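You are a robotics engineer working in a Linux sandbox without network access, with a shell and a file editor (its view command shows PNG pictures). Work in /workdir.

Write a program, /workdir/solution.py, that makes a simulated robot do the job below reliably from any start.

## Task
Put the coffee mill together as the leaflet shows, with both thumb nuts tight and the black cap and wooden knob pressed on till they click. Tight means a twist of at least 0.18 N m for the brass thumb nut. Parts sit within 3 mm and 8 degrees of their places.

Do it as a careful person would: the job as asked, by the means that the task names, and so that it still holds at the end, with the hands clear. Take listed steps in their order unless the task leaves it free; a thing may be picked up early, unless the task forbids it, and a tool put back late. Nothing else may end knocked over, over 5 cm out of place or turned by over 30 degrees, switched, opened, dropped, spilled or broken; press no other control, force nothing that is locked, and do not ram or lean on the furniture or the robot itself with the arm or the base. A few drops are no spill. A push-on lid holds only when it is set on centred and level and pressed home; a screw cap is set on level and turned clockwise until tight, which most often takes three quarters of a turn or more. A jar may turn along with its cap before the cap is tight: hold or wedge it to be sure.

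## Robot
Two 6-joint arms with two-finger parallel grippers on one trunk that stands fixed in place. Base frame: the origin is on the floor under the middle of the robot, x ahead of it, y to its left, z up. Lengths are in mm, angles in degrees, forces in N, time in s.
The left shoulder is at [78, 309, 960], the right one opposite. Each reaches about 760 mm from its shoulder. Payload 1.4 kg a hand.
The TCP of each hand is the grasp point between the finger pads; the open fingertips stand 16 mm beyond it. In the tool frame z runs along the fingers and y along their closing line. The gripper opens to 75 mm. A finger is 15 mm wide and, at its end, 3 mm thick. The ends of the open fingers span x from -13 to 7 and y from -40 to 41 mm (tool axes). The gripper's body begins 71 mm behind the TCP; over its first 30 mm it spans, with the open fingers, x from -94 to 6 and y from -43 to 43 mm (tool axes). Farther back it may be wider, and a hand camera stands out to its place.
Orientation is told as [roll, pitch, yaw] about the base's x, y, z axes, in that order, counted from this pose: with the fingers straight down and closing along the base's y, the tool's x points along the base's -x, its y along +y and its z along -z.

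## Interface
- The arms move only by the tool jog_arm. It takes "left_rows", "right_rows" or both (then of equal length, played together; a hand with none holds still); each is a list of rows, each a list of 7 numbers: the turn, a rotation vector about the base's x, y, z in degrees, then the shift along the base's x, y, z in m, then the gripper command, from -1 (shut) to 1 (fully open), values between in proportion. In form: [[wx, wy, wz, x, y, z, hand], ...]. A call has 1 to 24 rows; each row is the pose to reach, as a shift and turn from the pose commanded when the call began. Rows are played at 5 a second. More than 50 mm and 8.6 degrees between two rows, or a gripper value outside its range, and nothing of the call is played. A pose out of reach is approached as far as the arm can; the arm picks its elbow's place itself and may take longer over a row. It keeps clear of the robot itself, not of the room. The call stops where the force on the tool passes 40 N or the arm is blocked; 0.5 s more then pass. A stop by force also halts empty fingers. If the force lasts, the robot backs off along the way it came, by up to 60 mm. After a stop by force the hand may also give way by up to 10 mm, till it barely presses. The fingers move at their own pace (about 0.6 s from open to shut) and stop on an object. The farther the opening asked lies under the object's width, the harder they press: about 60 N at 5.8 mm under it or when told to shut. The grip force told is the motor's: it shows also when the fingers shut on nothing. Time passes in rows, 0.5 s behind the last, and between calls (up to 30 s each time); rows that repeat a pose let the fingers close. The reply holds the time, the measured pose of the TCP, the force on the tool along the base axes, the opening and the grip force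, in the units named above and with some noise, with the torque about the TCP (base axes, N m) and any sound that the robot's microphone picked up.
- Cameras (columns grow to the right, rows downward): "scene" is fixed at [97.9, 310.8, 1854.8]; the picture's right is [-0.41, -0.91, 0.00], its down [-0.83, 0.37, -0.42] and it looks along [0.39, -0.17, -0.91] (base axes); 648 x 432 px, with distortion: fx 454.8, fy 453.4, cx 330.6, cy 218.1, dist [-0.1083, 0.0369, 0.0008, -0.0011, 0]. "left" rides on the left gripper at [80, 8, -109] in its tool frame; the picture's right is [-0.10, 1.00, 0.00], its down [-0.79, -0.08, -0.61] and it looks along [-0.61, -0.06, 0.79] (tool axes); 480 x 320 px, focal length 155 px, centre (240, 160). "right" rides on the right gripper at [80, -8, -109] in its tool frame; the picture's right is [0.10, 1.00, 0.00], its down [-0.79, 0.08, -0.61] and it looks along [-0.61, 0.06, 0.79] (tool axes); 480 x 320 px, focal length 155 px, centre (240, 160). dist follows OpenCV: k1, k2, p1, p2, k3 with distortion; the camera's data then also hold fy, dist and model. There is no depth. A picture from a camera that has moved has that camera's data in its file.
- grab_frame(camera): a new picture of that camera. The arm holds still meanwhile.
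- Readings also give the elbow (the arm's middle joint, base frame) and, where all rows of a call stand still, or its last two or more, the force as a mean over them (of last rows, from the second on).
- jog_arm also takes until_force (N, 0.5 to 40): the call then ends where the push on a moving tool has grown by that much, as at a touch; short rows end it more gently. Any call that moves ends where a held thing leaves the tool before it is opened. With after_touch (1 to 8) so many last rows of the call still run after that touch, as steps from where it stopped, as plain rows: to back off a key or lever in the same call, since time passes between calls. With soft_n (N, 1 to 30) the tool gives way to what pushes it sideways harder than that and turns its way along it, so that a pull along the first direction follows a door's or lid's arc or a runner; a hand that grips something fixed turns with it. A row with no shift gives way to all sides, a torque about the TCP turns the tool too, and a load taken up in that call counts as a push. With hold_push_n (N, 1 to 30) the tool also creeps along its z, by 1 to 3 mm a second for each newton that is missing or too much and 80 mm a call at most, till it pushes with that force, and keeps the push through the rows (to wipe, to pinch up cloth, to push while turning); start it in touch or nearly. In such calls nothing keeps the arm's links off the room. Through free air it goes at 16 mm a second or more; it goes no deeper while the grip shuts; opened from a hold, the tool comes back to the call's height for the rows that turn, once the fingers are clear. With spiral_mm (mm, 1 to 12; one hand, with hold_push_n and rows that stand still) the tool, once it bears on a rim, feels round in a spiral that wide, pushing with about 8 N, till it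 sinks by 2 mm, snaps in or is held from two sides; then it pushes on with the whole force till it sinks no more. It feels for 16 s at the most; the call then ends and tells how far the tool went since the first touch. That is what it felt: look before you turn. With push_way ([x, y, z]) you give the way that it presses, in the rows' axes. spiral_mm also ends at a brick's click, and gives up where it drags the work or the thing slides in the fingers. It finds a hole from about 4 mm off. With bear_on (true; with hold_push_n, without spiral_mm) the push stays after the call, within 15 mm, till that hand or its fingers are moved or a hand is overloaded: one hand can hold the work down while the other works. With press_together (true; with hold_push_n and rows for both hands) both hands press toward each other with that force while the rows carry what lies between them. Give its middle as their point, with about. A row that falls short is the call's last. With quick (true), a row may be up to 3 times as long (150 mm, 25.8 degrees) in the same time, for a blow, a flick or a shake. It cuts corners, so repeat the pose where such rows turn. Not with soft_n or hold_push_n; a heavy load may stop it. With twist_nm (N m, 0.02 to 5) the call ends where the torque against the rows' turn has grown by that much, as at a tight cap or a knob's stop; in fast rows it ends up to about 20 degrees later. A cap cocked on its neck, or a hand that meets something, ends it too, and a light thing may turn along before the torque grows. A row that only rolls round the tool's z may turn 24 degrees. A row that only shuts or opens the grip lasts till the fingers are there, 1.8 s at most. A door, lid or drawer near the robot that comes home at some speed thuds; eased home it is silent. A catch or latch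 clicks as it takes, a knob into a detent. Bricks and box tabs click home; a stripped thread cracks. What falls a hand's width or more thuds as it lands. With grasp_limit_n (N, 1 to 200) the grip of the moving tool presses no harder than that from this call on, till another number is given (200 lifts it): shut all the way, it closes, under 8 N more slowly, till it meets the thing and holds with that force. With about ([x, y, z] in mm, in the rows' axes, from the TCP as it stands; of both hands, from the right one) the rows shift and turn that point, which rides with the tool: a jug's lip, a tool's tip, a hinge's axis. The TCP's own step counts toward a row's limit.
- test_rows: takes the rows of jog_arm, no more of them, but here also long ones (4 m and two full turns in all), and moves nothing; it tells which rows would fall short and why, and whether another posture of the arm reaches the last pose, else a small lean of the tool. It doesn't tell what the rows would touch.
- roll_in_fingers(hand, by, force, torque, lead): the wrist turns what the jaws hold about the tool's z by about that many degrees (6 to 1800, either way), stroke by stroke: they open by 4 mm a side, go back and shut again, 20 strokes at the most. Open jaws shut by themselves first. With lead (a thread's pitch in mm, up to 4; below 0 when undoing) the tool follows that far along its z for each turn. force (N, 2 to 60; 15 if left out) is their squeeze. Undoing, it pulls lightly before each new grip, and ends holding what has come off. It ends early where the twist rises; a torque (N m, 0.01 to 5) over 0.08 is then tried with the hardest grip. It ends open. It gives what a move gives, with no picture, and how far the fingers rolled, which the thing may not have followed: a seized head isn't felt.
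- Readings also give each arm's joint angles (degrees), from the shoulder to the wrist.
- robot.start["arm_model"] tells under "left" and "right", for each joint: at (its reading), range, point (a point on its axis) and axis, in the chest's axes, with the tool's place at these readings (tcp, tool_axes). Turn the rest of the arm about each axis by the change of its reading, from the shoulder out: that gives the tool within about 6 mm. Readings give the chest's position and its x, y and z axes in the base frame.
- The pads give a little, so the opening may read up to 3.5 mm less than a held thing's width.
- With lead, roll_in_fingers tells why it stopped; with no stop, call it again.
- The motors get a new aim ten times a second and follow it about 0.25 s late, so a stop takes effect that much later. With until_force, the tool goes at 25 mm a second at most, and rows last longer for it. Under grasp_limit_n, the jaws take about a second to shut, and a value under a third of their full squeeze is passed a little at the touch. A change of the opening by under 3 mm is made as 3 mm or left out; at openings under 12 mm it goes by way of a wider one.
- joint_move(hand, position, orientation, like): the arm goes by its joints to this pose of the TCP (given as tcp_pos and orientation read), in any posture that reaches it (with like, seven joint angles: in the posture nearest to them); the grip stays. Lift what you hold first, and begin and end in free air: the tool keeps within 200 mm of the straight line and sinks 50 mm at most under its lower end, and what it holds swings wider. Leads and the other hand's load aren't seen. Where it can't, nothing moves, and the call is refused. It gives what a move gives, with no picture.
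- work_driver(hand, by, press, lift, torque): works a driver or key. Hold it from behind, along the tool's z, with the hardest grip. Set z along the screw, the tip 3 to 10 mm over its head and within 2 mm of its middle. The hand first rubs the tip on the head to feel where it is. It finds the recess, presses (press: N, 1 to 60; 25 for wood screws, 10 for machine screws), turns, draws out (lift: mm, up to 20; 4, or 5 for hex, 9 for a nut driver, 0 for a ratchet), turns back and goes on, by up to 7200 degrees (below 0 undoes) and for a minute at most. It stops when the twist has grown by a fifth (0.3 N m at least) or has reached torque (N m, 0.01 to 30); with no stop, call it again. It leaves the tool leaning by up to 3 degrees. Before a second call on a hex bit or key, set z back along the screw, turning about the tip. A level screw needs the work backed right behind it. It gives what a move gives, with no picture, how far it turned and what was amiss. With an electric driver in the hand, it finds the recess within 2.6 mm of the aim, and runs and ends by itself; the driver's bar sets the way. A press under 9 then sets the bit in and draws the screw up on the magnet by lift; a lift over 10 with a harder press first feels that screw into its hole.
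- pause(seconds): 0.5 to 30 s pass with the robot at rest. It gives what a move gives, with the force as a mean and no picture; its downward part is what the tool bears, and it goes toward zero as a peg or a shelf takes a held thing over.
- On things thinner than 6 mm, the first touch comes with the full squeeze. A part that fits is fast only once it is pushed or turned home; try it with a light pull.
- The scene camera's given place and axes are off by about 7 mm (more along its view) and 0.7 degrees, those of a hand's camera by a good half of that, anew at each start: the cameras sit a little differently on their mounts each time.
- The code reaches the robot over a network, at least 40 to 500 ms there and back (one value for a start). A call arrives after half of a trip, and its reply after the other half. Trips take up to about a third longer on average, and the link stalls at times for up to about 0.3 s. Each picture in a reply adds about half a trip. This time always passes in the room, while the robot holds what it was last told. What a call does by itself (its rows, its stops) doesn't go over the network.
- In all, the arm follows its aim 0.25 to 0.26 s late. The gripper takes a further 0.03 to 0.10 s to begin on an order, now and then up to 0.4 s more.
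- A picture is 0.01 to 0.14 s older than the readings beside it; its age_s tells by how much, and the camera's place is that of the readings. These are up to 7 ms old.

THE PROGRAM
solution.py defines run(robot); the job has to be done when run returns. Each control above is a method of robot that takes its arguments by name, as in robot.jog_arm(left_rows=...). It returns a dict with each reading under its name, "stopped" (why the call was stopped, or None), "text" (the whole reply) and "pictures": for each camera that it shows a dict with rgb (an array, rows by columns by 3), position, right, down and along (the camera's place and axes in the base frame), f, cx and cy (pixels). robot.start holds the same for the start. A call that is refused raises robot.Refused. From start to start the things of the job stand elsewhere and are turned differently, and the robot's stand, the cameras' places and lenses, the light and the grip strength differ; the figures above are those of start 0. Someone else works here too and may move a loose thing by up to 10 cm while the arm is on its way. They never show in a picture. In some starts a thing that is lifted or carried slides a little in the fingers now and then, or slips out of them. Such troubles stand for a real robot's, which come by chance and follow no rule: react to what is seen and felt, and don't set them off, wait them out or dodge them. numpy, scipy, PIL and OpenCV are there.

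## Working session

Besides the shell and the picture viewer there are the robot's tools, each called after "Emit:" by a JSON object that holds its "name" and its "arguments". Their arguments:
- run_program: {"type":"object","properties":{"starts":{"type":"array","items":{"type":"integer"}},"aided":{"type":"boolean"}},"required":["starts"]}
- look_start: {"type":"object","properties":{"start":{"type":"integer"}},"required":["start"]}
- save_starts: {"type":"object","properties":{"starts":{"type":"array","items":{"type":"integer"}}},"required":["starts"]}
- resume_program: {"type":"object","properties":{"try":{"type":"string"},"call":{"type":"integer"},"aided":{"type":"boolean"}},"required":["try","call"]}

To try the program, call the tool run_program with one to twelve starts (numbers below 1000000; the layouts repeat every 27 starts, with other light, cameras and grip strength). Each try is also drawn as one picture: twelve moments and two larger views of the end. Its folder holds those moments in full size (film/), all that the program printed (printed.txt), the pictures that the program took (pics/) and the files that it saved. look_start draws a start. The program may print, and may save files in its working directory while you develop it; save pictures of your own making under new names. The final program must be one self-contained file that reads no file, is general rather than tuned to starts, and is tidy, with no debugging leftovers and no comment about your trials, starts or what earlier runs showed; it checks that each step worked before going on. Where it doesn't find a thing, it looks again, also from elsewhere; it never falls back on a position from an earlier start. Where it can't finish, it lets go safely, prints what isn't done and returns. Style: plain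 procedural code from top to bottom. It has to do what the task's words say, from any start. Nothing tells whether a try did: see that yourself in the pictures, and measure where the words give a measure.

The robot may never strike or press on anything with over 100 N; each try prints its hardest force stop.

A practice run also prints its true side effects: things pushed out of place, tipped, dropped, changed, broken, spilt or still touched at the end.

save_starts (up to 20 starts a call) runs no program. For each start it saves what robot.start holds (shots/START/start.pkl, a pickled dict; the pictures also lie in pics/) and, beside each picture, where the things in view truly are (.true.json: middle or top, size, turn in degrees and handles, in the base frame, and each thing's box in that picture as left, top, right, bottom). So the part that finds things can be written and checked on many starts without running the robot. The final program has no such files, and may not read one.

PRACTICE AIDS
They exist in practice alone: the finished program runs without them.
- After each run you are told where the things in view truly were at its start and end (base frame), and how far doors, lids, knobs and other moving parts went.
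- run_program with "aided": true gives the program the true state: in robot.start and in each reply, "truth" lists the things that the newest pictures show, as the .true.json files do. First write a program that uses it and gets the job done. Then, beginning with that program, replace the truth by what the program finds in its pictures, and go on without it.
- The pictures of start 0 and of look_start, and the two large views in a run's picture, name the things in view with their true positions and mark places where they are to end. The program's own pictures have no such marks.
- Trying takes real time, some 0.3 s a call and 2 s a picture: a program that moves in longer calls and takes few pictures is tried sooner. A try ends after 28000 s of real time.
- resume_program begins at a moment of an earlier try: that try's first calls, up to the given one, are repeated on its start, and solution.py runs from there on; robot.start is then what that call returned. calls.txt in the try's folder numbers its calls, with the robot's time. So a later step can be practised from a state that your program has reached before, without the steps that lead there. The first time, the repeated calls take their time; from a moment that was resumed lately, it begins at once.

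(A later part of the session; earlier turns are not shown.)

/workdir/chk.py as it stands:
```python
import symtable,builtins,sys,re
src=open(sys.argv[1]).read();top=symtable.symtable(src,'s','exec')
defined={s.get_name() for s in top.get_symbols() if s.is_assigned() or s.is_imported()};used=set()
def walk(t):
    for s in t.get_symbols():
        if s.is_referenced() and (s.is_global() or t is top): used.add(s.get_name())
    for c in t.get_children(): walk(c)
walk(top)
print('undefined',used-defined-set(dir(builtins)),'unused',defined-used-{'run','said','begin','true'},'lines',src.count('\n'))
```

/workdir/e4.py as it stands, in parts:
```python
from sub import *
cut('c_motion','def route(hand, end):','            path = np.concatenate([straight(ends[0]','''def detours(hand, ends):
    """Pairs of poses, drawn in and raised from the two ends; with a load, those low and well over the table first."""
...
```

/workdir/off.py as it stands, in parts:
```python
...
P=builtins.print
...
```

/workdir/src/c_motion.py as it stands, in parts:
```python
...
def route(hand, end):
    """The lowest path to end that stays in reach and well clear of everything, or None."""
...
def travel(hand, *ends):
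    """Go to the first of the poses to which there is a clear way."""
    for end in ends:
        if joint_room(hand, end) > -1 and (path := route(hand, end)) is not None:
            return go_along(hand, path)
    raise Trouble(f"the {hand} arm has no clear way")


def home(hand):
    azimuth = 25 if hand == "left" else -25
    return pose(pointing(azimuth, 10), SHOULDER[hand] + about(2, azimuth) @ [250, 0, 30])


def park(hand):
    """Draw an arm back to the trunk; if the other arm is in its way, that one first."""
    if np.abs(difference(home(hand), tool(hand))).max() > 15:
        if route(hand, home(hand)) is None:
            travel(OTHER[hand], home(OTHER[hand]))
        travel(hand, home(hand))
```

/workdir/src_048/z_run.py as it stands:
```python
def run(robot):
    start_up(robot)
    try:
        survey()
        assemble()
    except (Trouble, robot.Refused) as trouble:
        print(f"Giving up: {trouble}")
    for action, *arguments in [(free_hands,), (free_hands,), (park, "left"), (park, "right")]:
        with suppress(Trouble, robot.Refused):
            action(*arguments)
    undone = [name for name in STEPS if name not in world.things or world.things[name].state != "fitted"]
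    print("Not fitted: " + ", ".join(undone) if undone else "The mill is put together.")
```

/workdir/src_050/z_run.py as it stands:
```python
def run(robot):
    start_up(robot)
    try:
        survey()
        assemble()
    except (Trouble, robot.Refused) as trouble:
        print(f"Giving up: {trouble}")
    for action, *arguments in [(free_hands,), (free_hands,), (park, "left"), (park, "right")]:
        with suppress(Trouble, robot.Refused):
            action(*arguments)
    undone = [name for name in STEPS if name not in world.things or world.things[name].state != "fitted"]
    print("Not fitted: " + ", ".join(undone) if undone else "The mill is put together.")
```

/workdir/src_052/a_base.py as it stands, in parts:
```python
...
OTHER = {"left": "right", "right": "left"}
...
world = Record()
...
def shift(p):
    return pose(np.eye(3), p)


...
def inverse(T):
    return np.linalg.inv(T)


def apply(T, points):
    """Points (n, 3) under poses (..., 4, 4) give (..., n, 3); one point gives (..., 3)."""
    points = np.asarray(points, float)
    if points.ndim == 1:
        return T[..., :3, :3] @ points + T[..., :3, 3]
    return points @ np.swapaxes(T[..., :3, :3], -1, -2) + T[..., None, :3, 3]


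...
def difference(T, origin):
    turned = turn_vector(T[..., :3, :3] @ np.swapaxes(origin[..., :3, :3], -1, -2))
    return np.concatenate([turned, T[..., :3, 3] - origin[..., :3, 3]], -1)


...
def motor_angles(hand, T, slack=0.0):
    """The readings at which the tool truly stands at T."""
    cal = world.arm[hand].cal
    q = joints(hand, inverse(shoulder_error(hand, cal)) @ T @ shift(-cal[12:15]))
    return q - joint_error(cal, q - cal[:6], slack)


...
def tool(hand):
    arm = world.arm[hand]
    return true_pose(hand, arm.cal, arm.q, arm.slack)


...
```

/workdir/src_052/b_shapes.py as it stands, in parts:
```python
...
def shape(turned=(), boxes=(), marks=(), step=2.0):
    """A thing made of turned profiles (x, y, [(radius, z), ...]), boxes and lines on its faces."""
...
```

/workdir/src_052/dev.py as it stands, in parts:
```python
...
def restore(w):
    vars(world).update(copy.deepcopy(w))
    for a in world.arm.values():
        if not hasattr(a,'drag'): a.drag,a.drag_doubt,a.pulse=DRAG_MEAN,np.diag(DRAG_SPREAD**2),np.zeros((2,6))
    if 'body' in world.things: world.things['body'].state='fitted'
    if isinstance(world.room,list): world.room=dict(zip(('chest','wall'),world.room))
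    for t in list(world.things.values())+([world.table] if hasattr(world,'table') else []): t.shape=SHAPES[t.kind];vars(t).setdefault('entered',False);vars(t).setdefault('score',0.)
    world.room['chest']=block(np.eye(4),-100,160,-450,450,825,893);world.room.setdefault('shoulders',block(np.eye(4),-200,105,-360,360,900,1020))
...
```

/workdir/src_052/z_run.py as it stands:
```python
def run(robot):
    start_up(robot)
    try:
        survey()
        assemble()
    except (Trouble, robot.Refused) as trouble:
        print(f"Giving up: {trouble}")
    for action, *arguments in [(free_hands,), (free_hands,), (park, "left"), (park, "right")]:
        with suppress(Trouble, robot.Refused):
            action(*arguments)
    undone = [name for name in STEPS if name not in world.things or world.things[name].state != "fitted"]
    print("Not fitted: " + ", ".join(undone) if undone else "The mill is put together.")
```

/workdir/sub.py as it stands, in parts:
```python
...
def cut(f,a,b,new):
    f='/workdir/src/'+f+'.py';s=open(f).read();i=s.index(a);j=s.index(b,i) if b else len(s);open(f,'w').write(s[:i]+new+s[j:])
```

```bash
cd /workdir; cat > e5.py <<'E'
from sub import *
cut('c_motion','def park(hand):',None,'''def park(hand):
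    """Draw an arm back to the trunk, though no load beyond the table; if the other arm is in its way, that one first."""
    place, load = home(hand), world.arm[hand].load
    if load:
        middle = apply(inverse(world.table.T) @ place @ load[1], load[0].shape.middle)
        place = shift(np.clip(middle, (-120, -480, 0), (0, 480, 150)) - middle) @ place
    if np.abs(difference(place, tool(hand))).max() > 15:
        if route(hand, home(hand)) is None:
            travel(OTHER[hand], home(OTHER[hand]))
        travel(hand, place, home(hand))


''')
E
python e5.py; cat > pk.py <<'E'
from off import *
import off
def ga(h,p):
    world.arm[h].q=motor_angles(h,p[-1]);l=world.arm[h].load;P('   ',h,len(p),apply(inverse(world.table.T)@p[-1]@l[1],l[0].shape.middle).round(),world.arm[h].q.round(),'%.1f'%(time.time()-t))
off.go_along=ga
for d in ('053_start212','053_start217','053_start218','053_start221','050_start121'):
    L=pickle.load(open('runs/'+d+'/log.pkl','rb'));P(d)
    for e,f in zip(L,L[1:]):
        h=e['hand']
        if e['by'][-1]=='pick' and e['w']['arm'][h].load and 'examine' in f['by'] and f['w']['arm'][h].load:
            restore(e['w']);t=time.time();off.park(h)
E
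python pk.py; tail -c 300 src/c_motion.py | cat -A | tail -5
```

```text
053_start212
    left 10 [-120.  394.  150.] [13. 43. 58. 71.  4.  8.] 0.0
    left 10 [-120.  395.  150.] [13. 42. 59. 71.  4.  8.] 0.0
    right 27 [-120. -395.  150.] [-14.  35.  70.  65.  -3.  -8.] 0.1
053_start217
    right 27 [-120. -406.  150.] [-20.  13. 102.  53.   3.  -5.] 0.8
    right 27 [-120. -404.  150.] [-20.  13. 101.  53.   3.  -5.] 0.6
053_start218
    right 27 [-120. -424.  150.] [-18.  20.  93.  57.  -2. -10.] 0.2
    right 7 [-120. -435.  150.] [-19.  17. 104.  49.  -1.  -9.] 0.0
    right 8 [-120. -426.  150.] [-18.  19.  93.  57.  -2. -10.] 0.0
053_start221
    left 7 [-120.  370.  150.] [15. 24. 86. 59.  3.  8.] 0.0
    left 8 [-120.  377.  150.] [16. 22. 97. 50.  3.  7.] 0.0
    left 8 [-120.  378.  150.] [16. 22. 97. 50.  3.  7.] 0.0
    left 9 [-120.  367.  150.] [15. 25. 85. 59.  3.  8.] 0.0
050_start121
    left 9 [-121.  293.  150.] [17. 15. 99. 58.  2.  6.] 0.0
    left 11 [-121.  296.  150.] [17. 15. 99. 58.  2.  6.] 0.0
        if route(hand, home(hand)) is None:$
            travel(OTHER[hand], home(OTHER[hand]))$
        travel(hand, place, home(hand))$
$
$
```

```bash
cd /workdir && cat fin.sh && ./fin.sh && wc solution.py && awk '{ if (length($0)>m) m=length($0) } END {print m}' solution.py
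```

```text
#!/bin/bash
cd /workdir; cat src/[a-k]_*.py src/z_run.py | grep -v '#D$' | sed 's/if TIGHTEN: tighten/tighten/' > solution.py; python chk.py solution.py
undefined set() unused set() lines 2266
  2266  14338 110813 solution.py
122
```

```bash
cd /workdir && sed -n 1,520p solution.py
```

```text
"""Put the coffee mill together in the order of its leaflet.

The arms first calibrate themselves on the mill's fixed body and survey the table. Each part is then
found by fitting its outline to the hand cameras' pictures, lined up over its place under the eyes
of both hands, lowered, and checked. Lengths are in mm, angles in degrees, poses are 4x4 matrices.
"""
from contextlib import suppress
from itertools import product
from types import SimpleNamespace as Record

import cv2
import numpy as np
from scipy.optimize import least_squares
from scipy.spatial.transform import Rotation

HANDS = ("left", "right")
OTHER = {"left": "right", "right": "left"}
TABLE = 740.0
UP = np.array([0.0, 0.0, 1.0])
FINGERS_DOWN = np.diag([-1.0, 1.0, -1.0])

world = Record()
chance = np.random.default_rng(0)


class Trouble(Exception):
    """A step did not work out."""


# ---------------------------------------------------------------- geometry

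def unit(v):
    return v / (np.linalg.norm(v, axis=-1, keepdims=True) + 1e-12)


def wrap(angle, period=360.0):
    return (angle + period / 2) % period - period / 2


def heading(v):
    return np.degrees(np.arctan2(v[..., 1], v[..., 0]))


def turn(vector):
    return Rotation.from_rotvec(vector, degrees=True).as_matrix()


def turn_vector(R):
    return Rotation.from_matrix(R).as_rotvec(degrees=True)


def about(axis, angle):
    """Rotation matrices about the x (0), y (1) or z (2) axis."""
    a = np.radians(angle)
    i, j = (axis + 1) % 3, (axis + 2) % 3
    R = np.zeros(np.shape(a) + (3, 3))
    R[..., axis, axis] = 1
    R[..., i, i] = R[..., j, j] = np.cos(a)
    R[..., j, i], R[..., i, j] = np.sin(a), -np.sin(a)
    return R


def pose(R, p=(0, 0, 0)):
    T = np.zeros(np.broadcast_shapes(np.shape(R)[:-2], np.shape(p)[:-1]) + (4, 4))
    T[..., :3, :3], T[..., :3, 3], T[..., 3, 3] = R, p, 1
    return T


def shift(p):
    return pose(np.eye(3), p)


def raised(T, height):
    return shift(np.multiply.outer(height, UP)) @ T


def inverse(T):
    return np.linalg.inv(T)


def apply(T, points):
    """Points (n, 3) under poses (..., 4, 4) give (..., n, 3); one point gives (..., 3)."""
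    points = np.asarray(points, float)
    if points.ndim == 1:
        return T[..., :3, :3] @ points + T[..., :3, 3]
    return points @ np.swapaxes(T[..., :3, :3], -1, -2) + T[..., None, :3, 3]


def nudged(T, step):
    """T turned about its own origin by step[:3] and shifted by step[3:], in base axes."""
    return pose(turn(step[..., :3]) @ T[:3, :3], T[:3, 3] + step[..., 3:])


def difference(T, origin):
    turned = turn_vector(T[..., :3, :3] @ np.swapaxes(origin[..., :3, :3], -1, -2))
    return np.concatenate([turned, T[..., :3, 3] - origin[..., :3, 3]], -1)


def lean(T):
    return np.degrees(np.arccos(np.clip(T[..., 2, 2], -1, 1)))


def pointing(azimuth, tilt):
    """Tool axes with a level closing line, the fingers tilted from straight down toward azimuth."""
    return about(2, azimuth) @ about(1, -np.asarray(tilt)) @ FINGERS_DOWN


def grid(*axes):
    return np.array(list(product(*axes)), float)


# ---------------------------------------------------------------- arm model

SHOULDER = {"left": np.array([60.0, 300.0, 960.0]), "right": np.array([60.0, -300.0, 960.0])}
LINKS = np.array([264.0, 252.24, 74.0])
SHOULDER_OUT, FOREARM_BEND = 20.0, 13.76
WRIST = np.array([-44.0, 0.0, -166.3])
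JOINT_LOW = np.array([-100, -60, 18, -86, -80, -114])
JOINT_HIGH = np.array([100, 110, 168, 86, 80, 114])
JOINT_SIGNS = {"left": [-1, 1, 1, 1, 1, 1], "right": [1, 1, 1, 1, -1, -1]}
SAG = np.array([0, 0.042, 0.07, 0.3, 0.6, 0])
BACKLASH = np.array([0.14, 0.06, 0.02, 0.03, 0.1, 0.045])

# What calibration finds: joint zeros, turn and shift of the shoulder, shift of the tool, turn of the camera.
CAL_MEAN = np.array([-0.15, 0.37, -0.41, 0, 0, 0, 0, -0.5, 0, 0, 0, 0, -1.7, 0, -0.7, 0, 0.1, 0])
CAL_SPREAD = np.array([0.45, 0.35, 0.4, 2.5, 2.5, 2.8, 0.25, 0.3, 0.1, 2, 2, 1, 0.4, 0.4, 0.7, 0.3, 0.3, 0.3])


def link_angles(q):
    return np.radians(np.cumsum(q[..., 1:4], -1) - [0, FOREARM_BEND, 0])


def link_ends(hand, q):
    """Elbow, wrist pitch joint and wrist centre."""
    a, swing = link_angles(q), np.radians(q[..., :1])
    out, up = SHOULDER_OUT + np.cumsum(LINKS * np.sin(a), -1), np.cumsum(LINKS * np.cos(a), -1)
    return SHOULDER[hand] + np.stack([out * np.cos(swing), out * np.sin(swing), up], -1)


def forward(hand, q):
    """Tool pose for the joints swing, shoulder, elbow, wrist pitch, wrist side and roll."""
    R = about(2, q[..., 0]) @ about(1, q[..., 1:4].sum(-1) - 180) @ about(0, q[..., 4])
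    R = R @ about(2, q[..., 5]) @ FINGERS_DOWN
    return pose(R, link_ends(hand, q)[..., 2, :] - R @ WRIST)


def jacobian(hand, q, point=(0, 0, 0)):
    """Turn and shift of a point of the tool per degree of each joint."""
    return 100 * difference(forward(hand, q + 0.01 * np.eye(6)) @ shift(point), forward(hand, q) @ shift(point)).T


def joints(hand, T):
    """Joint angles for tool poses; out of reach the elbow comes out straight."""
    w = apply(T, WRIST) - SHOULDER[hand]
    swing = heading(w)
    R = about(2, -swing) @ T[..., :3, :3] @ FINGERS_DOWN
    pitch = np.arctan2(R[..., 0, 2], R[..., 2, 2])
    side, roll = -np.arcsin(np.clip(R[..., 1, 2], -1, 1)), np.arctan2(R[..., 1, 0], R[..., 1, 1])
    upper, fore, wrist = LINKS
    out = np.hypot(w[..., 0], w[..., 1]) - SHOULDER_OUT + wrist * np.sin(pitch)
    up = w[..., 2] + wrist * np.cos(pitch)
    bend = np.arccos(np.clip((out ** 2 + up ** 2 - upper ** 2 - fore ** 2) / (2 * upper * fore), -1, 1))
    shoulder = np.arctan2(out, up) - np.arctan2(fore * np.sin(bend), upper + fore * np.cos(bend))
    elbow = bend + np.radians(FOREARM_BEND)
    return np.stack([swing, *np.degrees([shoulder, elbow, pitch + np.pi - shoulder - elbow, side, roll])], -1)


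def joint_loads(q):
    """The torques (N m) that the arm's own weight puts on its joints."""
    a, side = link_angles(q), np.radians(q[..., 4])
    wrist = 0.6 * np.sin(a[..., 2]) * (1 + np.cos(side))
    elbow = wrist + 5.5 * np.sin(a[..., 1])
    shoulder = elbow + 9 * np.sin(a[..., 0])
    return np.stack([0 * side, shoulder, elbow, wrist, 0.6 * np.sin(side) * np.cos(a[..., 2]), 0 * side], -1)


def joint_error(cal, q, slack):
    """How far the links lie from the motors' readings."""
    return cal[:6] - BACKLASH * slack + SAG * joint_loads(q)


def shoulder_error(hand, cal):
    return pose(turn(cal[6:9]), cal[9:12] + SHOULDER[hand]) @ shift(-SHOULDER[hand])


def true_pose(hand, cal, q, slack):
    return shoulder_error(hand, cal) @ forward(hand, q + joint_error(cal, q, slack)) @ shift(cal[12:15])


def motor_angles(hand, T, slack=0.0):
    """The readings at which the tool truly stands at T."""
    cal = world.arm[hand].cal
    q = joints(hand, inverse(shoulder_error(hand, cal)) @ T @ shift(-cal[12:15]))
    return q - joint_error(cal, q - cal[:6], slack)


def joint_room(hand, T):
    """Degrees left to the nearest joint limit; negative where T is out of reach."""
    q = motor_angles(hand, T)
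    return np.minimum(q - JOINT_LOW, JOINT_HIGH - q).min(-1)


def tool(hand):
    arm = world.arm[hand]
    return true_pose(hand, arm.cal, arm.q, arm.slack)


def read_pose(reply, hand):
    R = Rotation.from_euler("xyz", reply[hand + "_orientation"], degrees=True).as_matrix()
    return pose(R @ FINGERS_DOWN, reply[hand + "_tcp_pos"])


def read_joints(reply, hand):
    """Joint angles from the pose and the angles read together, which evens out their rounding."""
    T = read_pose(reply, hand)
    q = joints(hand, T)
    told = (np.delete(reply[hand + "_joint angles"], 2) - [0, 0, 0, 0, 90, 0]) * JOINT_SIGNS[hand]
    J = jacobian(hand, q)
    return q + np.linalg.solve(J.T @ J + np.eye(6), told - q)


# ---------------------------------------------------------------- shapes of the things

def line(a, b, step=2.0):
    """Edge samples: rows of a point and the piece of edge that it stands for."""
    a, b = np.asarray(a, float), np.asarray(b, float)
    n = max(1, round(np.linalg.norm(b - a) / step))
    return np.c_[a + np.outer((np.arange(n) + 0.5) / n, b - a), np.tile((b - a) / n, (n, 1))]


def polygon(corners, step=2.0):
    return np.vstack([line(a, b, step) for a, b in zip(corners, [*corners[1:], corners[0]])])


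def circle(radius, centre, R=np.eye(3), step=2.0):
    n = int(2 * np.pi * radius / step) + 6
    spokes = R @ about(2, np.arange(n) * 360 / n)
    return np.c_[centre + radius * spokes[:, :, 0], spokes[:, :, 1] * 2 * np.pi * radius / n]


def shape(turned=(), boxes=(), marks=(), step=2.0):
    """A thing made of turned profiles (x, y, [(radius, z), ...]), boxes and lines on its faces."""
    edges, cones = list(marks), []
    for x, y, profile in turned:
        profile = np.array(profile, float)
        way = unit(np.diff(profile, axis=0))
        sharp = np.r_[True, (way[1:] * way[:-1]).sum(1) < 0.8, True]
        cones += [[x, y, *a, *b] for a, b in zip(profile, profile[1:])]
        edges += [circle(r, [x, y, z], step=step) for r, z in profile[sharp] if r > 0]
    for x0, x1, y0, y1, z0, z1 in boxes:
        corners = [(x0, y0), (x1, y0), (x1, y1), (x0, y1)]
        edges += [polygon([(*c, z) for c in corners], step) for z in (z0, z1)]
        edges += [line((*c, z0), (*c, z1), step) for c in corners]
    edges, cones = np.vstack(edges), np.reshape(cones, (-1, 6))
    middle = (edges[:, :3].min(0) + edges[:, :3].max(0)) / 2
    return Record(edges=edges, cones=cones, walls=cones[cones[:, 5] > cones[:, 3] + 1.5],
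                  boxes=np.reshape(boxes, (-1, 3, 2)).astype(float), middle=middle,
                  radius=np.linalg.norm(edges[:, :3] - middle, axis=1).max())


BODY_TOP, STUD_Y, STUD_TOP, CRANK_ARM = 77.0, 74.0, 102.5, 95.0
SHAPES = {
    "body": shape(
        [(0, y, [(3.2, BODY_TOP), (3.2, STUD_TOP), (0, STUD_TOP)]) for y in (STUD_Y, -STUD_Y)],
        [(-55.8, 55.8, -114.9, 114.9, 0, 8.2), (-48.8, 48.8, -93.8, 93.8, 53.5, BODY_TOP),
         (-44.6, 44.6, 29.3, 89.7, 8.2, 53.5), (-44.6, 44.6, -89.7, -29.3, 8.2, 53.5)],
        [circle(25.6, [0, 0, BODY_TOP]), polygon(grid((-48.8, 48.8), (-93.8, 93.8), [59])[[0, 1, 3, 2]], 3),
         polygon([(-45, -37, 21.6), (-45, -83.3, 21.6), (-45, -83.3, 42.1), (-45, -37, 42.1)], 3)]
        + [circle(5.2, [x, y, 9.7]) for x, y in product((-42.9, 42.9), (-103.8, 103.8))], step=3),
    "table": shape([], [(-250, 150, -600, 600, -0.5, 0)], step=12),
    "leaflet": shape([], [(0, 1, -210, 210, 0, 307)], step=6),
    "drawer": shape(
        [], [(-39.5, 39.5, -27.4, 27.4, 0, 39.7), (-46.6, -40, -27.7, 27.7, 0, 41.5)],
        [polygon([(x, y, 39.7) for x, y in ((-36.2, -24.2), (36.2, -24.2), (36.2, 24.2), (-36.2, 24.2))])]
        + [circle(8.5, [x, 0, 22], about(1, 90)) for x in (-57.7, -64.7)]),
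    "pull": shape([(0, 0, [(3.2, 0), (3.2, 11.1), (8.5, 11.1), (8.5, 18.1), (0, 18.1)])]),
    "ring": shape([(0, 0, [(24.9, 0), (24.9, 17.3), (20.8, 17.3), (18.4, 9)])]),
    "spindle": shape([(0, 0, [(0, 0), (16.5, 0), (8.4, 21), (5.7, 21), (5.7, 79.5), (4.2, 79.5),
                              (4.2, 118), (3.4, 118), (3.4, 130.7), (0, 130.7)])]),
    "hopper": shape(
        [(0, 0, [(22.4, 4), (39.9, 35.5), (39.9, 45.5), (36.7, 45.5), (36.7, 36), (19, 4)]),
         (0, 0, [(13.5, 26), (13.5, 36.7), (9.3, 36.7)])],
        [(-87.9, 87.9, -27.8, 27.8, 0, 4)],
        [circle(3.8, [x, 0, 4]) for x in (STUD_Y, -STUD_Y)]
        + [line([14 * s, y, 36.7], [34 * s, y, 36.7]) for s, y in product((1, -1), (3.9, -3.9))]),
    "nut": shape([(0, 0, [(0, 0), (8.8, 0), (8.8, 5.7), (14.7, 5.7), (14.7, 17.6), (0, 17.6)])],
                 marks=[circle(3, [0, 0, z]) for z in (0, 17.6)]),
    "bush": shape([(0, 0, [(0, 0), (8.9, 0), (8.9, 12), (13.2, 12), (13.2, 17.7), (0, 17.7)])],
                  marks=[circle(6.3, [0, 0, z]) for z in (0, 17.7)]),
    "lid": shape([(0, 0, [(0, 0), (35, 0), (35, 5), (39.8, 5), (39.8, 8), (14.8, 8.4), (14.8, 22.5), (0, 22.5)])],
                 marks=[circle(7.1, [0, 0, 22.5])]),
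    "dial": shape([(0, 0, [(0, 0), (23.7, 0), (23.7, 8.1), (11.9, 8.1), (11.9, 17.5), (0, 17.5)])],
                  marks=[circle(4.5, [0, 0, 17.5])]),
    "crank": shape([(0, 0, [(0, 0), (12.8, 0), (12.8, 16.7), (0, 16.7)]),
                    (CRANK_ARM, 0, [(3.9, 5), (3.9, 28.8), (0, 29.3)])],
                   [(10, 103.5, -7.8, 7.8, 0, 5)], [circle(4.6, [0, 0, 16.7])]),
    "cap": shape([(0, 0, [(0, 0), (12.8, 0), (12.8, 15), (10.8, 19), (0, 19)])]),
    "knob": shape([(0, 0, [(0, 0), (13.9, 0.4), (13.9, 35.4), (11.6, 39.1), (0, 39.1)])],
                  marks=[circle(4.2, [0, 0, 0])]),
}
PULL = pose(about(1, -90), [-46.6, 0, 22])  # The brass pull on the drawer's front.
SYMMETRY = {"drawer": 360, "crank": 360, "hopper": 180}  # The other parts are round.

# The angles about its x axis at which a part can rest on the table: first the usual one, then those after a fall.
LEANS = {"drawer": (0, 90, -90, 180), "ring": (0, 90, 180), "spindle": (0, 95.7), "hopper": (0, 71.2, 180),
         "nut": (0, 44, 90, 180), "bush": (0, 70.3, 180), "lid": (0, 180), "dial": (0, 90, 180),
         "crank": (0, 90, -90), "cap": (0, 90, 180), "knob": (90, 0, 180)}


def thing(name, kind, T, state="loose"):
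    """state is one of fixed, loose, lost, held, placed and fitted."""
    return Record(name=name, kind=kind, shape=SHAPES[kind], T=T, state=state, score=0.0, entered=False)


def middle_of(item):
    return apply(item.T, item.shape.middle)


def points_of(item):
    return apply(item.T, item.shape.edges[:, :3])


def loose_parts():
    return [item for item in world.things.values() if item.state == "loose"]


def grounded(kind, T, floor=TABLE):
    """Poses raised or lowered till the part just touches the floor."""
    return raised(T, floor - apply(T, SHAPES[kind].edges[:, :3])[..., 2].min(-1))


def resting_poses(kind, leans):
    """All the distinct poses about the origin in which a part rests at one of the leans."""
    poses = []
    for angle in leans:
        T = pose(about(0, angle))
        period = 360 if angle % 180 else SYMMETRY.get(kind, 1)
        poses += list(pose(about(2, np.arange(0, period, 7.5))) @ shift(apply(T, SHAPES[kind].middle) * [0, -1, 0]) @ T)
    return grounded(kind, np.array(poses), 0)


def upset(kind, T):
    return np.abs(lean(T) - LEANS[kind][0]) > 12


def outline(form, eye):
    """Edge samples of a shape together with its silhouette as seen from eye."""
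    edges = [form.edges]
    for x, y, r0, z0, r1, z1 in form.walls:
        cosine = (r0 + (r1 - r0) * (eye[2] - z0) / (z1 - z0)) / (np.hypot(eye[0] - x, eye[1] - y) + 1e-9)
        if abs(cosine) < 1:
            for a in np.arctan2(eye[1] - y, eye[0] - x) + np.array([1, -1]) * np.arccos(cosine):
                edges.append(line(*[[x + r * np.cos(a), y + r * np.sin(a), z] for r, z in ((r0, z0), (r1, z1))]))
    return np.vstack(edges)


def hidden_by(item, points, eye):
    """Which points have the item between themselves and the eye."""
    to_item, form = inverse(item.T), item.shape
    P = apply(to_item, points)
    D = apply(to_item, eye) - P
    far = np.linalg.norm(D, axis=1, keepdims=True)
    D = D / far + 1e-9
    near = np.linalg.norm(np.cross(form.middle - P, D), axis=1) < form.radius + 1
    if not near.any():
        return near
    P, D, far = P[near], D[near], far[near]
    hit = np.zeros(len(P), bool)
    for box in form.boxes:
        t = (box - P[:, :, None]) / D[:, :, None]
        enter, leave = t.min(2).max(1), t.max(2).min(1)
        hit |= (leave > enter + 0.2) & (leave > 1) & (enter < far[:, 0])
    x, y, r0, z0, r1, z1 = form.cones.T
    height = np.where(z1 == z0, 1e-3, z1 - z0)
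    px, py, pz, slope = P[:, :1] - x, P[:, 1:2] - y, P[:, 2:] - z0, (r1 - r0) / height
    r, dr = r0 + slope * pz, slope * D[:, 2:]
    a, b = D[:, :1] ** 2 + D[:, 1:2] ** 2 - dr ** 2, px * D[:, :1] + py * D[:, 1:2] - r * dr
    root = b * b - a * (px ** 2 + py ** 2 - r ** 2)
    for sign in (1, -1):
        t = (sign * np.sqrt(np.abs(root)) - b) / a
        along = (pz + t * D[:, 2:]) / height
        hit |= ((root > 0) & (t > 1) & (t < far) & (along >= 0) & (along <= 1)).any(1)
    near[near] = hit
    return near


def distance_to(item, points):
    """Distance of points (..., 3) from an item, whose hollows count as filled."""
    to_item, form = inverse(item.T), item.shape
    local = points @ to_item[:3, :3].T + to_item[:3, 3]
    distance = np.linalg.norm(local - form.middle, axis=-1) - form.radius
    near = distance < 70
    P = local[near]
    beyond = [np.maximum(box[:, 0] - P, P - box[:, 1]) for box in form.boxes]
    beyond += [np.c_[np.hypot(P[:, 0] - x, P[:, 1] - y) - np.interp(P[:, 2], (z0, z1), (r0, r1)),
                     np.maximum(z0 - P[:, 2], P[:, 2] - z1)] for x, y, r0, z0, r1, z1 in form.walls]
    distance[near] = np.min([np.linalg.norm(np.maximum(b, 0), axis=1) + np.minimum(b.max(1), 0) for b in beyond], 0)
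    return distance


# ---------------------------------------------------------------- the leaflet

def step(seat, mouths=(), release=0, guide=None, guided=0):
    return Record(seat=seat, mouths=mouths, release=release, guide=guide, guided=guided)


# In the leaflet's order: the seat (x, y, z, yaw) on the body; the heights above it at which the part meets a mouth
# or a shoulder, each with the play there; the height at which the fingers let go; the loose pin that it goes onto;
# and the height down to which it has to follow that pin.
STEPS = {
    "drawer": step((-4.5, 0, 10, 0)),
    "ring": step((0, 0, 60, 0), [(17.5, 0.35)], 11),
    "spindle": step((0, 0, 60, 0), [(14.5, 0.4)]),
    "hopper": step((0, 0, 78, 90), [(114, 3), (25.5, 0.4)]),
    "left nut": step((0, STUD_Y, 83, 0), [(20, 0.35)], 6),
    "right nut": step((0, -STUD_Y, 83, 0), [(20, 0.35)], 6),
    "bush": step((0, 0, 104.5, 0), [(87.5, 0.8), (73.5, 0.6), (35.5, 0.5), (11, 0.4)], 8.5, "spindle", 31.5),
    "lid": step((0, 0, 118.5, 0), [(73.5, 1), (21, 0.7)], 0, "spindle", 17),
    "dial": step((0, 0, 141.6, 0), [(50.5, 0.5), (37, 0.4)], 0, "spindle", 33),
    "crank": step((0, 0, 159.7, -90), [(32.5, 0.5), (19, 0.4)], 0, "spindle", 15),
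    "cap": step((0, 0, 178.7, 0), [(13.5, 0.4)], 0, "spindle", 9),
    "knob": step((0, -CRANK_ARM, 164.7, 0), [(24.5, 0.4)], 4, "crank"),
}


def on_body(x, y, z, yaw=0):
    return world.things["body"].T @ pose(about(2, yaw), [x, y, z])


def seat_of(name):
    return on_body(*STEPS[name].seat)


def stations(name):
    """The poses through which a held part is brought to its seat, the last first."""
    if name == "drawer":
        return np.array([on_body(x, 0, z) for x, z in ((-49, 11), (-75, 11), (-100, 11), (-100, 45))])
    return raised(seat_of(name), np.linspace(STEPS[name].release, STEPS[name].mouths[0][0] + 22, 4))


# ---------------------------------------------------------------- keeping clear

# Balls (x, y, z, radius) in the tool frame that cover one finger and the rest of the hand.
FINGER_BALLS = np.array([
    (5.5, 1.2, 13.5, 2), (-1, 1.2, 13.5, 2), (5, 2, 6, 2.5), (-8, 2, 6, 2.5), (-1, 2, 4, 2.5),
    (4.5, 2.5, -2, 3), (-14, 2.5, -2, 3), (-5, 3, -5, 3), (4, 3.5, -12, 4), (-20, 3.5, -12, 4),
    (-8, 4, -16, 5), (2, 6, -24, 6), (-26, 5, -24, 6), (0, 9, -37, 9), (-17, 8, -33, 9), (-35, 7, -38, 9),
    (-3, 13, -57, 14), (-26, 12, -54, 14), (-50, 10, -54, 12), (-70, 10, -62, 11), (-86, 10, -66, 10)])
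HAND_BALLS = np.array(
    [(x, y, -83, 17) for x, y in product((-8, -32, -56, -80), (-29, 0, 29))]
    + [(*corner, 6) for corner in product((0, -89), (-38, 38), (-76, -96))]
    + [(-44, 0, z, 34) for z in (-110, -140, -175)]
    + [(-80, 0, -110, 20), (10, 0, -128, 9), (35, 0, -126, 9), (60, 0, -124, 9)])
PAD, TIP, TOE = np.array([(1.5, 0, 6), (4, 0, 15), (1.5, 0, 15)])  # Where the fingers grip, push ahead and press down.
CAMERA_BALL = {"left": (88, 9, -122, 14), "right": (88, -9, -122, 14)}


def block(T, *box):
    return Record(shape=shape(boxes=[box], step=20), T=T)


def balls(hand, T, opening, load=None):
    """Centres and radii of balls round the forearm, the hand and its load (part, pose in the tool)."""
    finger = FINGER_BALLS + [0, opening / 2, 0, 0]
    finger[:, 3] -= np.clip(7 + finger[:, 2] / 5, 0, 9)  # The fingertips may come closer to things than the rest.
    local = np.vstack([finger, finger * [1, -1, 1, 1], HAND_BALLS, CAMERA_BALL[hand]])
    if load:
        points = apply(load[1], outline(load[0].shape, np.array([1e3, 0, 0]))[::5, :3])
        local = np.vstack([local, np.c_[points, np.zeros(len(points))]])
    q = joints(hand, T)
    elbow, pitch_joint, wrist = np.moveaxis(link_ends(hand, q), -2, 0)
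    motor = wrist + 62 * (about(2, q[..., 0]) @ about(1, q[..., 1:4].sum(-1) - 180))[..., 0]
    links = np.stack([motor] + [pitch_joint + k * (elbow - pitch_joint) for k in (0, 0.2, 0.4, 0.7)], -2)
    return np.concatenate([apply(T, local[:, :3]), links], -2), np.r_[local[:, 3], 41, [39] * 4]


def room_around(points, ignore=()):
    """Distance of points from the nearest thing known in the room."""
    gaps = [distance_to(item, points) - (5 if item.kind == "leaflet" else 0) for item in world.things.values()
            if item.state != "held" and item.name not in ignore]
    return np.min(gaps + [distance_to(item, points) for item in world.room.values()] + [points[..., 2] - TABLE], 0)


def clearance(hand, T, opening, load=None, ignore=(), other_arm=True):
    """Least distance between the arm at poses T and everything else."""
    centres, radii = balls(hand, T, opening, load)
    gap = (room_around(centres, ignore) - radii).min(-1)
    if other_arm:
        other = world.arm[OTHER[hand]]
        for centre, radius in zip(*balls(OTHER[hand], tool(OTHER[hand]), other.opening)):
            gap = np.minimum(gap, (np.linalg.norm(centres - centre, axis=-1) - radii).min(-1) - radius - 15)
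        if other.load:
            gap = np.minimum(gap, (distance_to(other.load[0], centres) - radii).min(-1) - 10)
    return gap


# ---------------------------------------------------------------- moving

STIFFNESS = np.radians([80, 80, 80, 10, 5, 5])  # N m for each degree between command and joint.

# Friction holds a joint back by so many degrees, and by so many more for each N m of load.
FRICTION = np.array([[0.25, 0.28, 0.3, 0.5, 0.53, 0.55], [0, 0.098, 0.085, 0.45, 0.42, 0]])

# Learned while moving: each joint's share of that friction, its uncompensated share of load, and the weight held.
DRAG_MEAN = np.r_[[1.0] * 6, 0, -0.035, -0.025, -0.022, -0.07, 0, 0]
DRAG_SPREAD = np.r_[[0.25] * 6, [0.02] * 6, 0.3]
LAG_SCATTER = np.array([0.2, 0.25, 0.3, 0.2, 0.13, 0.13])

# A pulse moves a joint by the gain times what it has beyond the friction, give or take the scatter.
PULSE_GAIN = np.array([0.25, 0.6, 0.5, 0.4, 0.3, 0.3])
PULSE_SCATTER = np.array([0.05, 0.15, 0.15, 0.05, 0.05, 0.1])


def take_readings(reply):
    world.reply = reply
    world.heard += str(reply.get("heard", ""))
    for hand, arm in world.arm.items():
        q = read_joints(reply, hand)
        arm.slack = np.clip(arm.slack + (q - arm.q) / 0.2, -1, 1)
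        arm.q, arm.width = q, reply[hand + "_gripper_width"]
```

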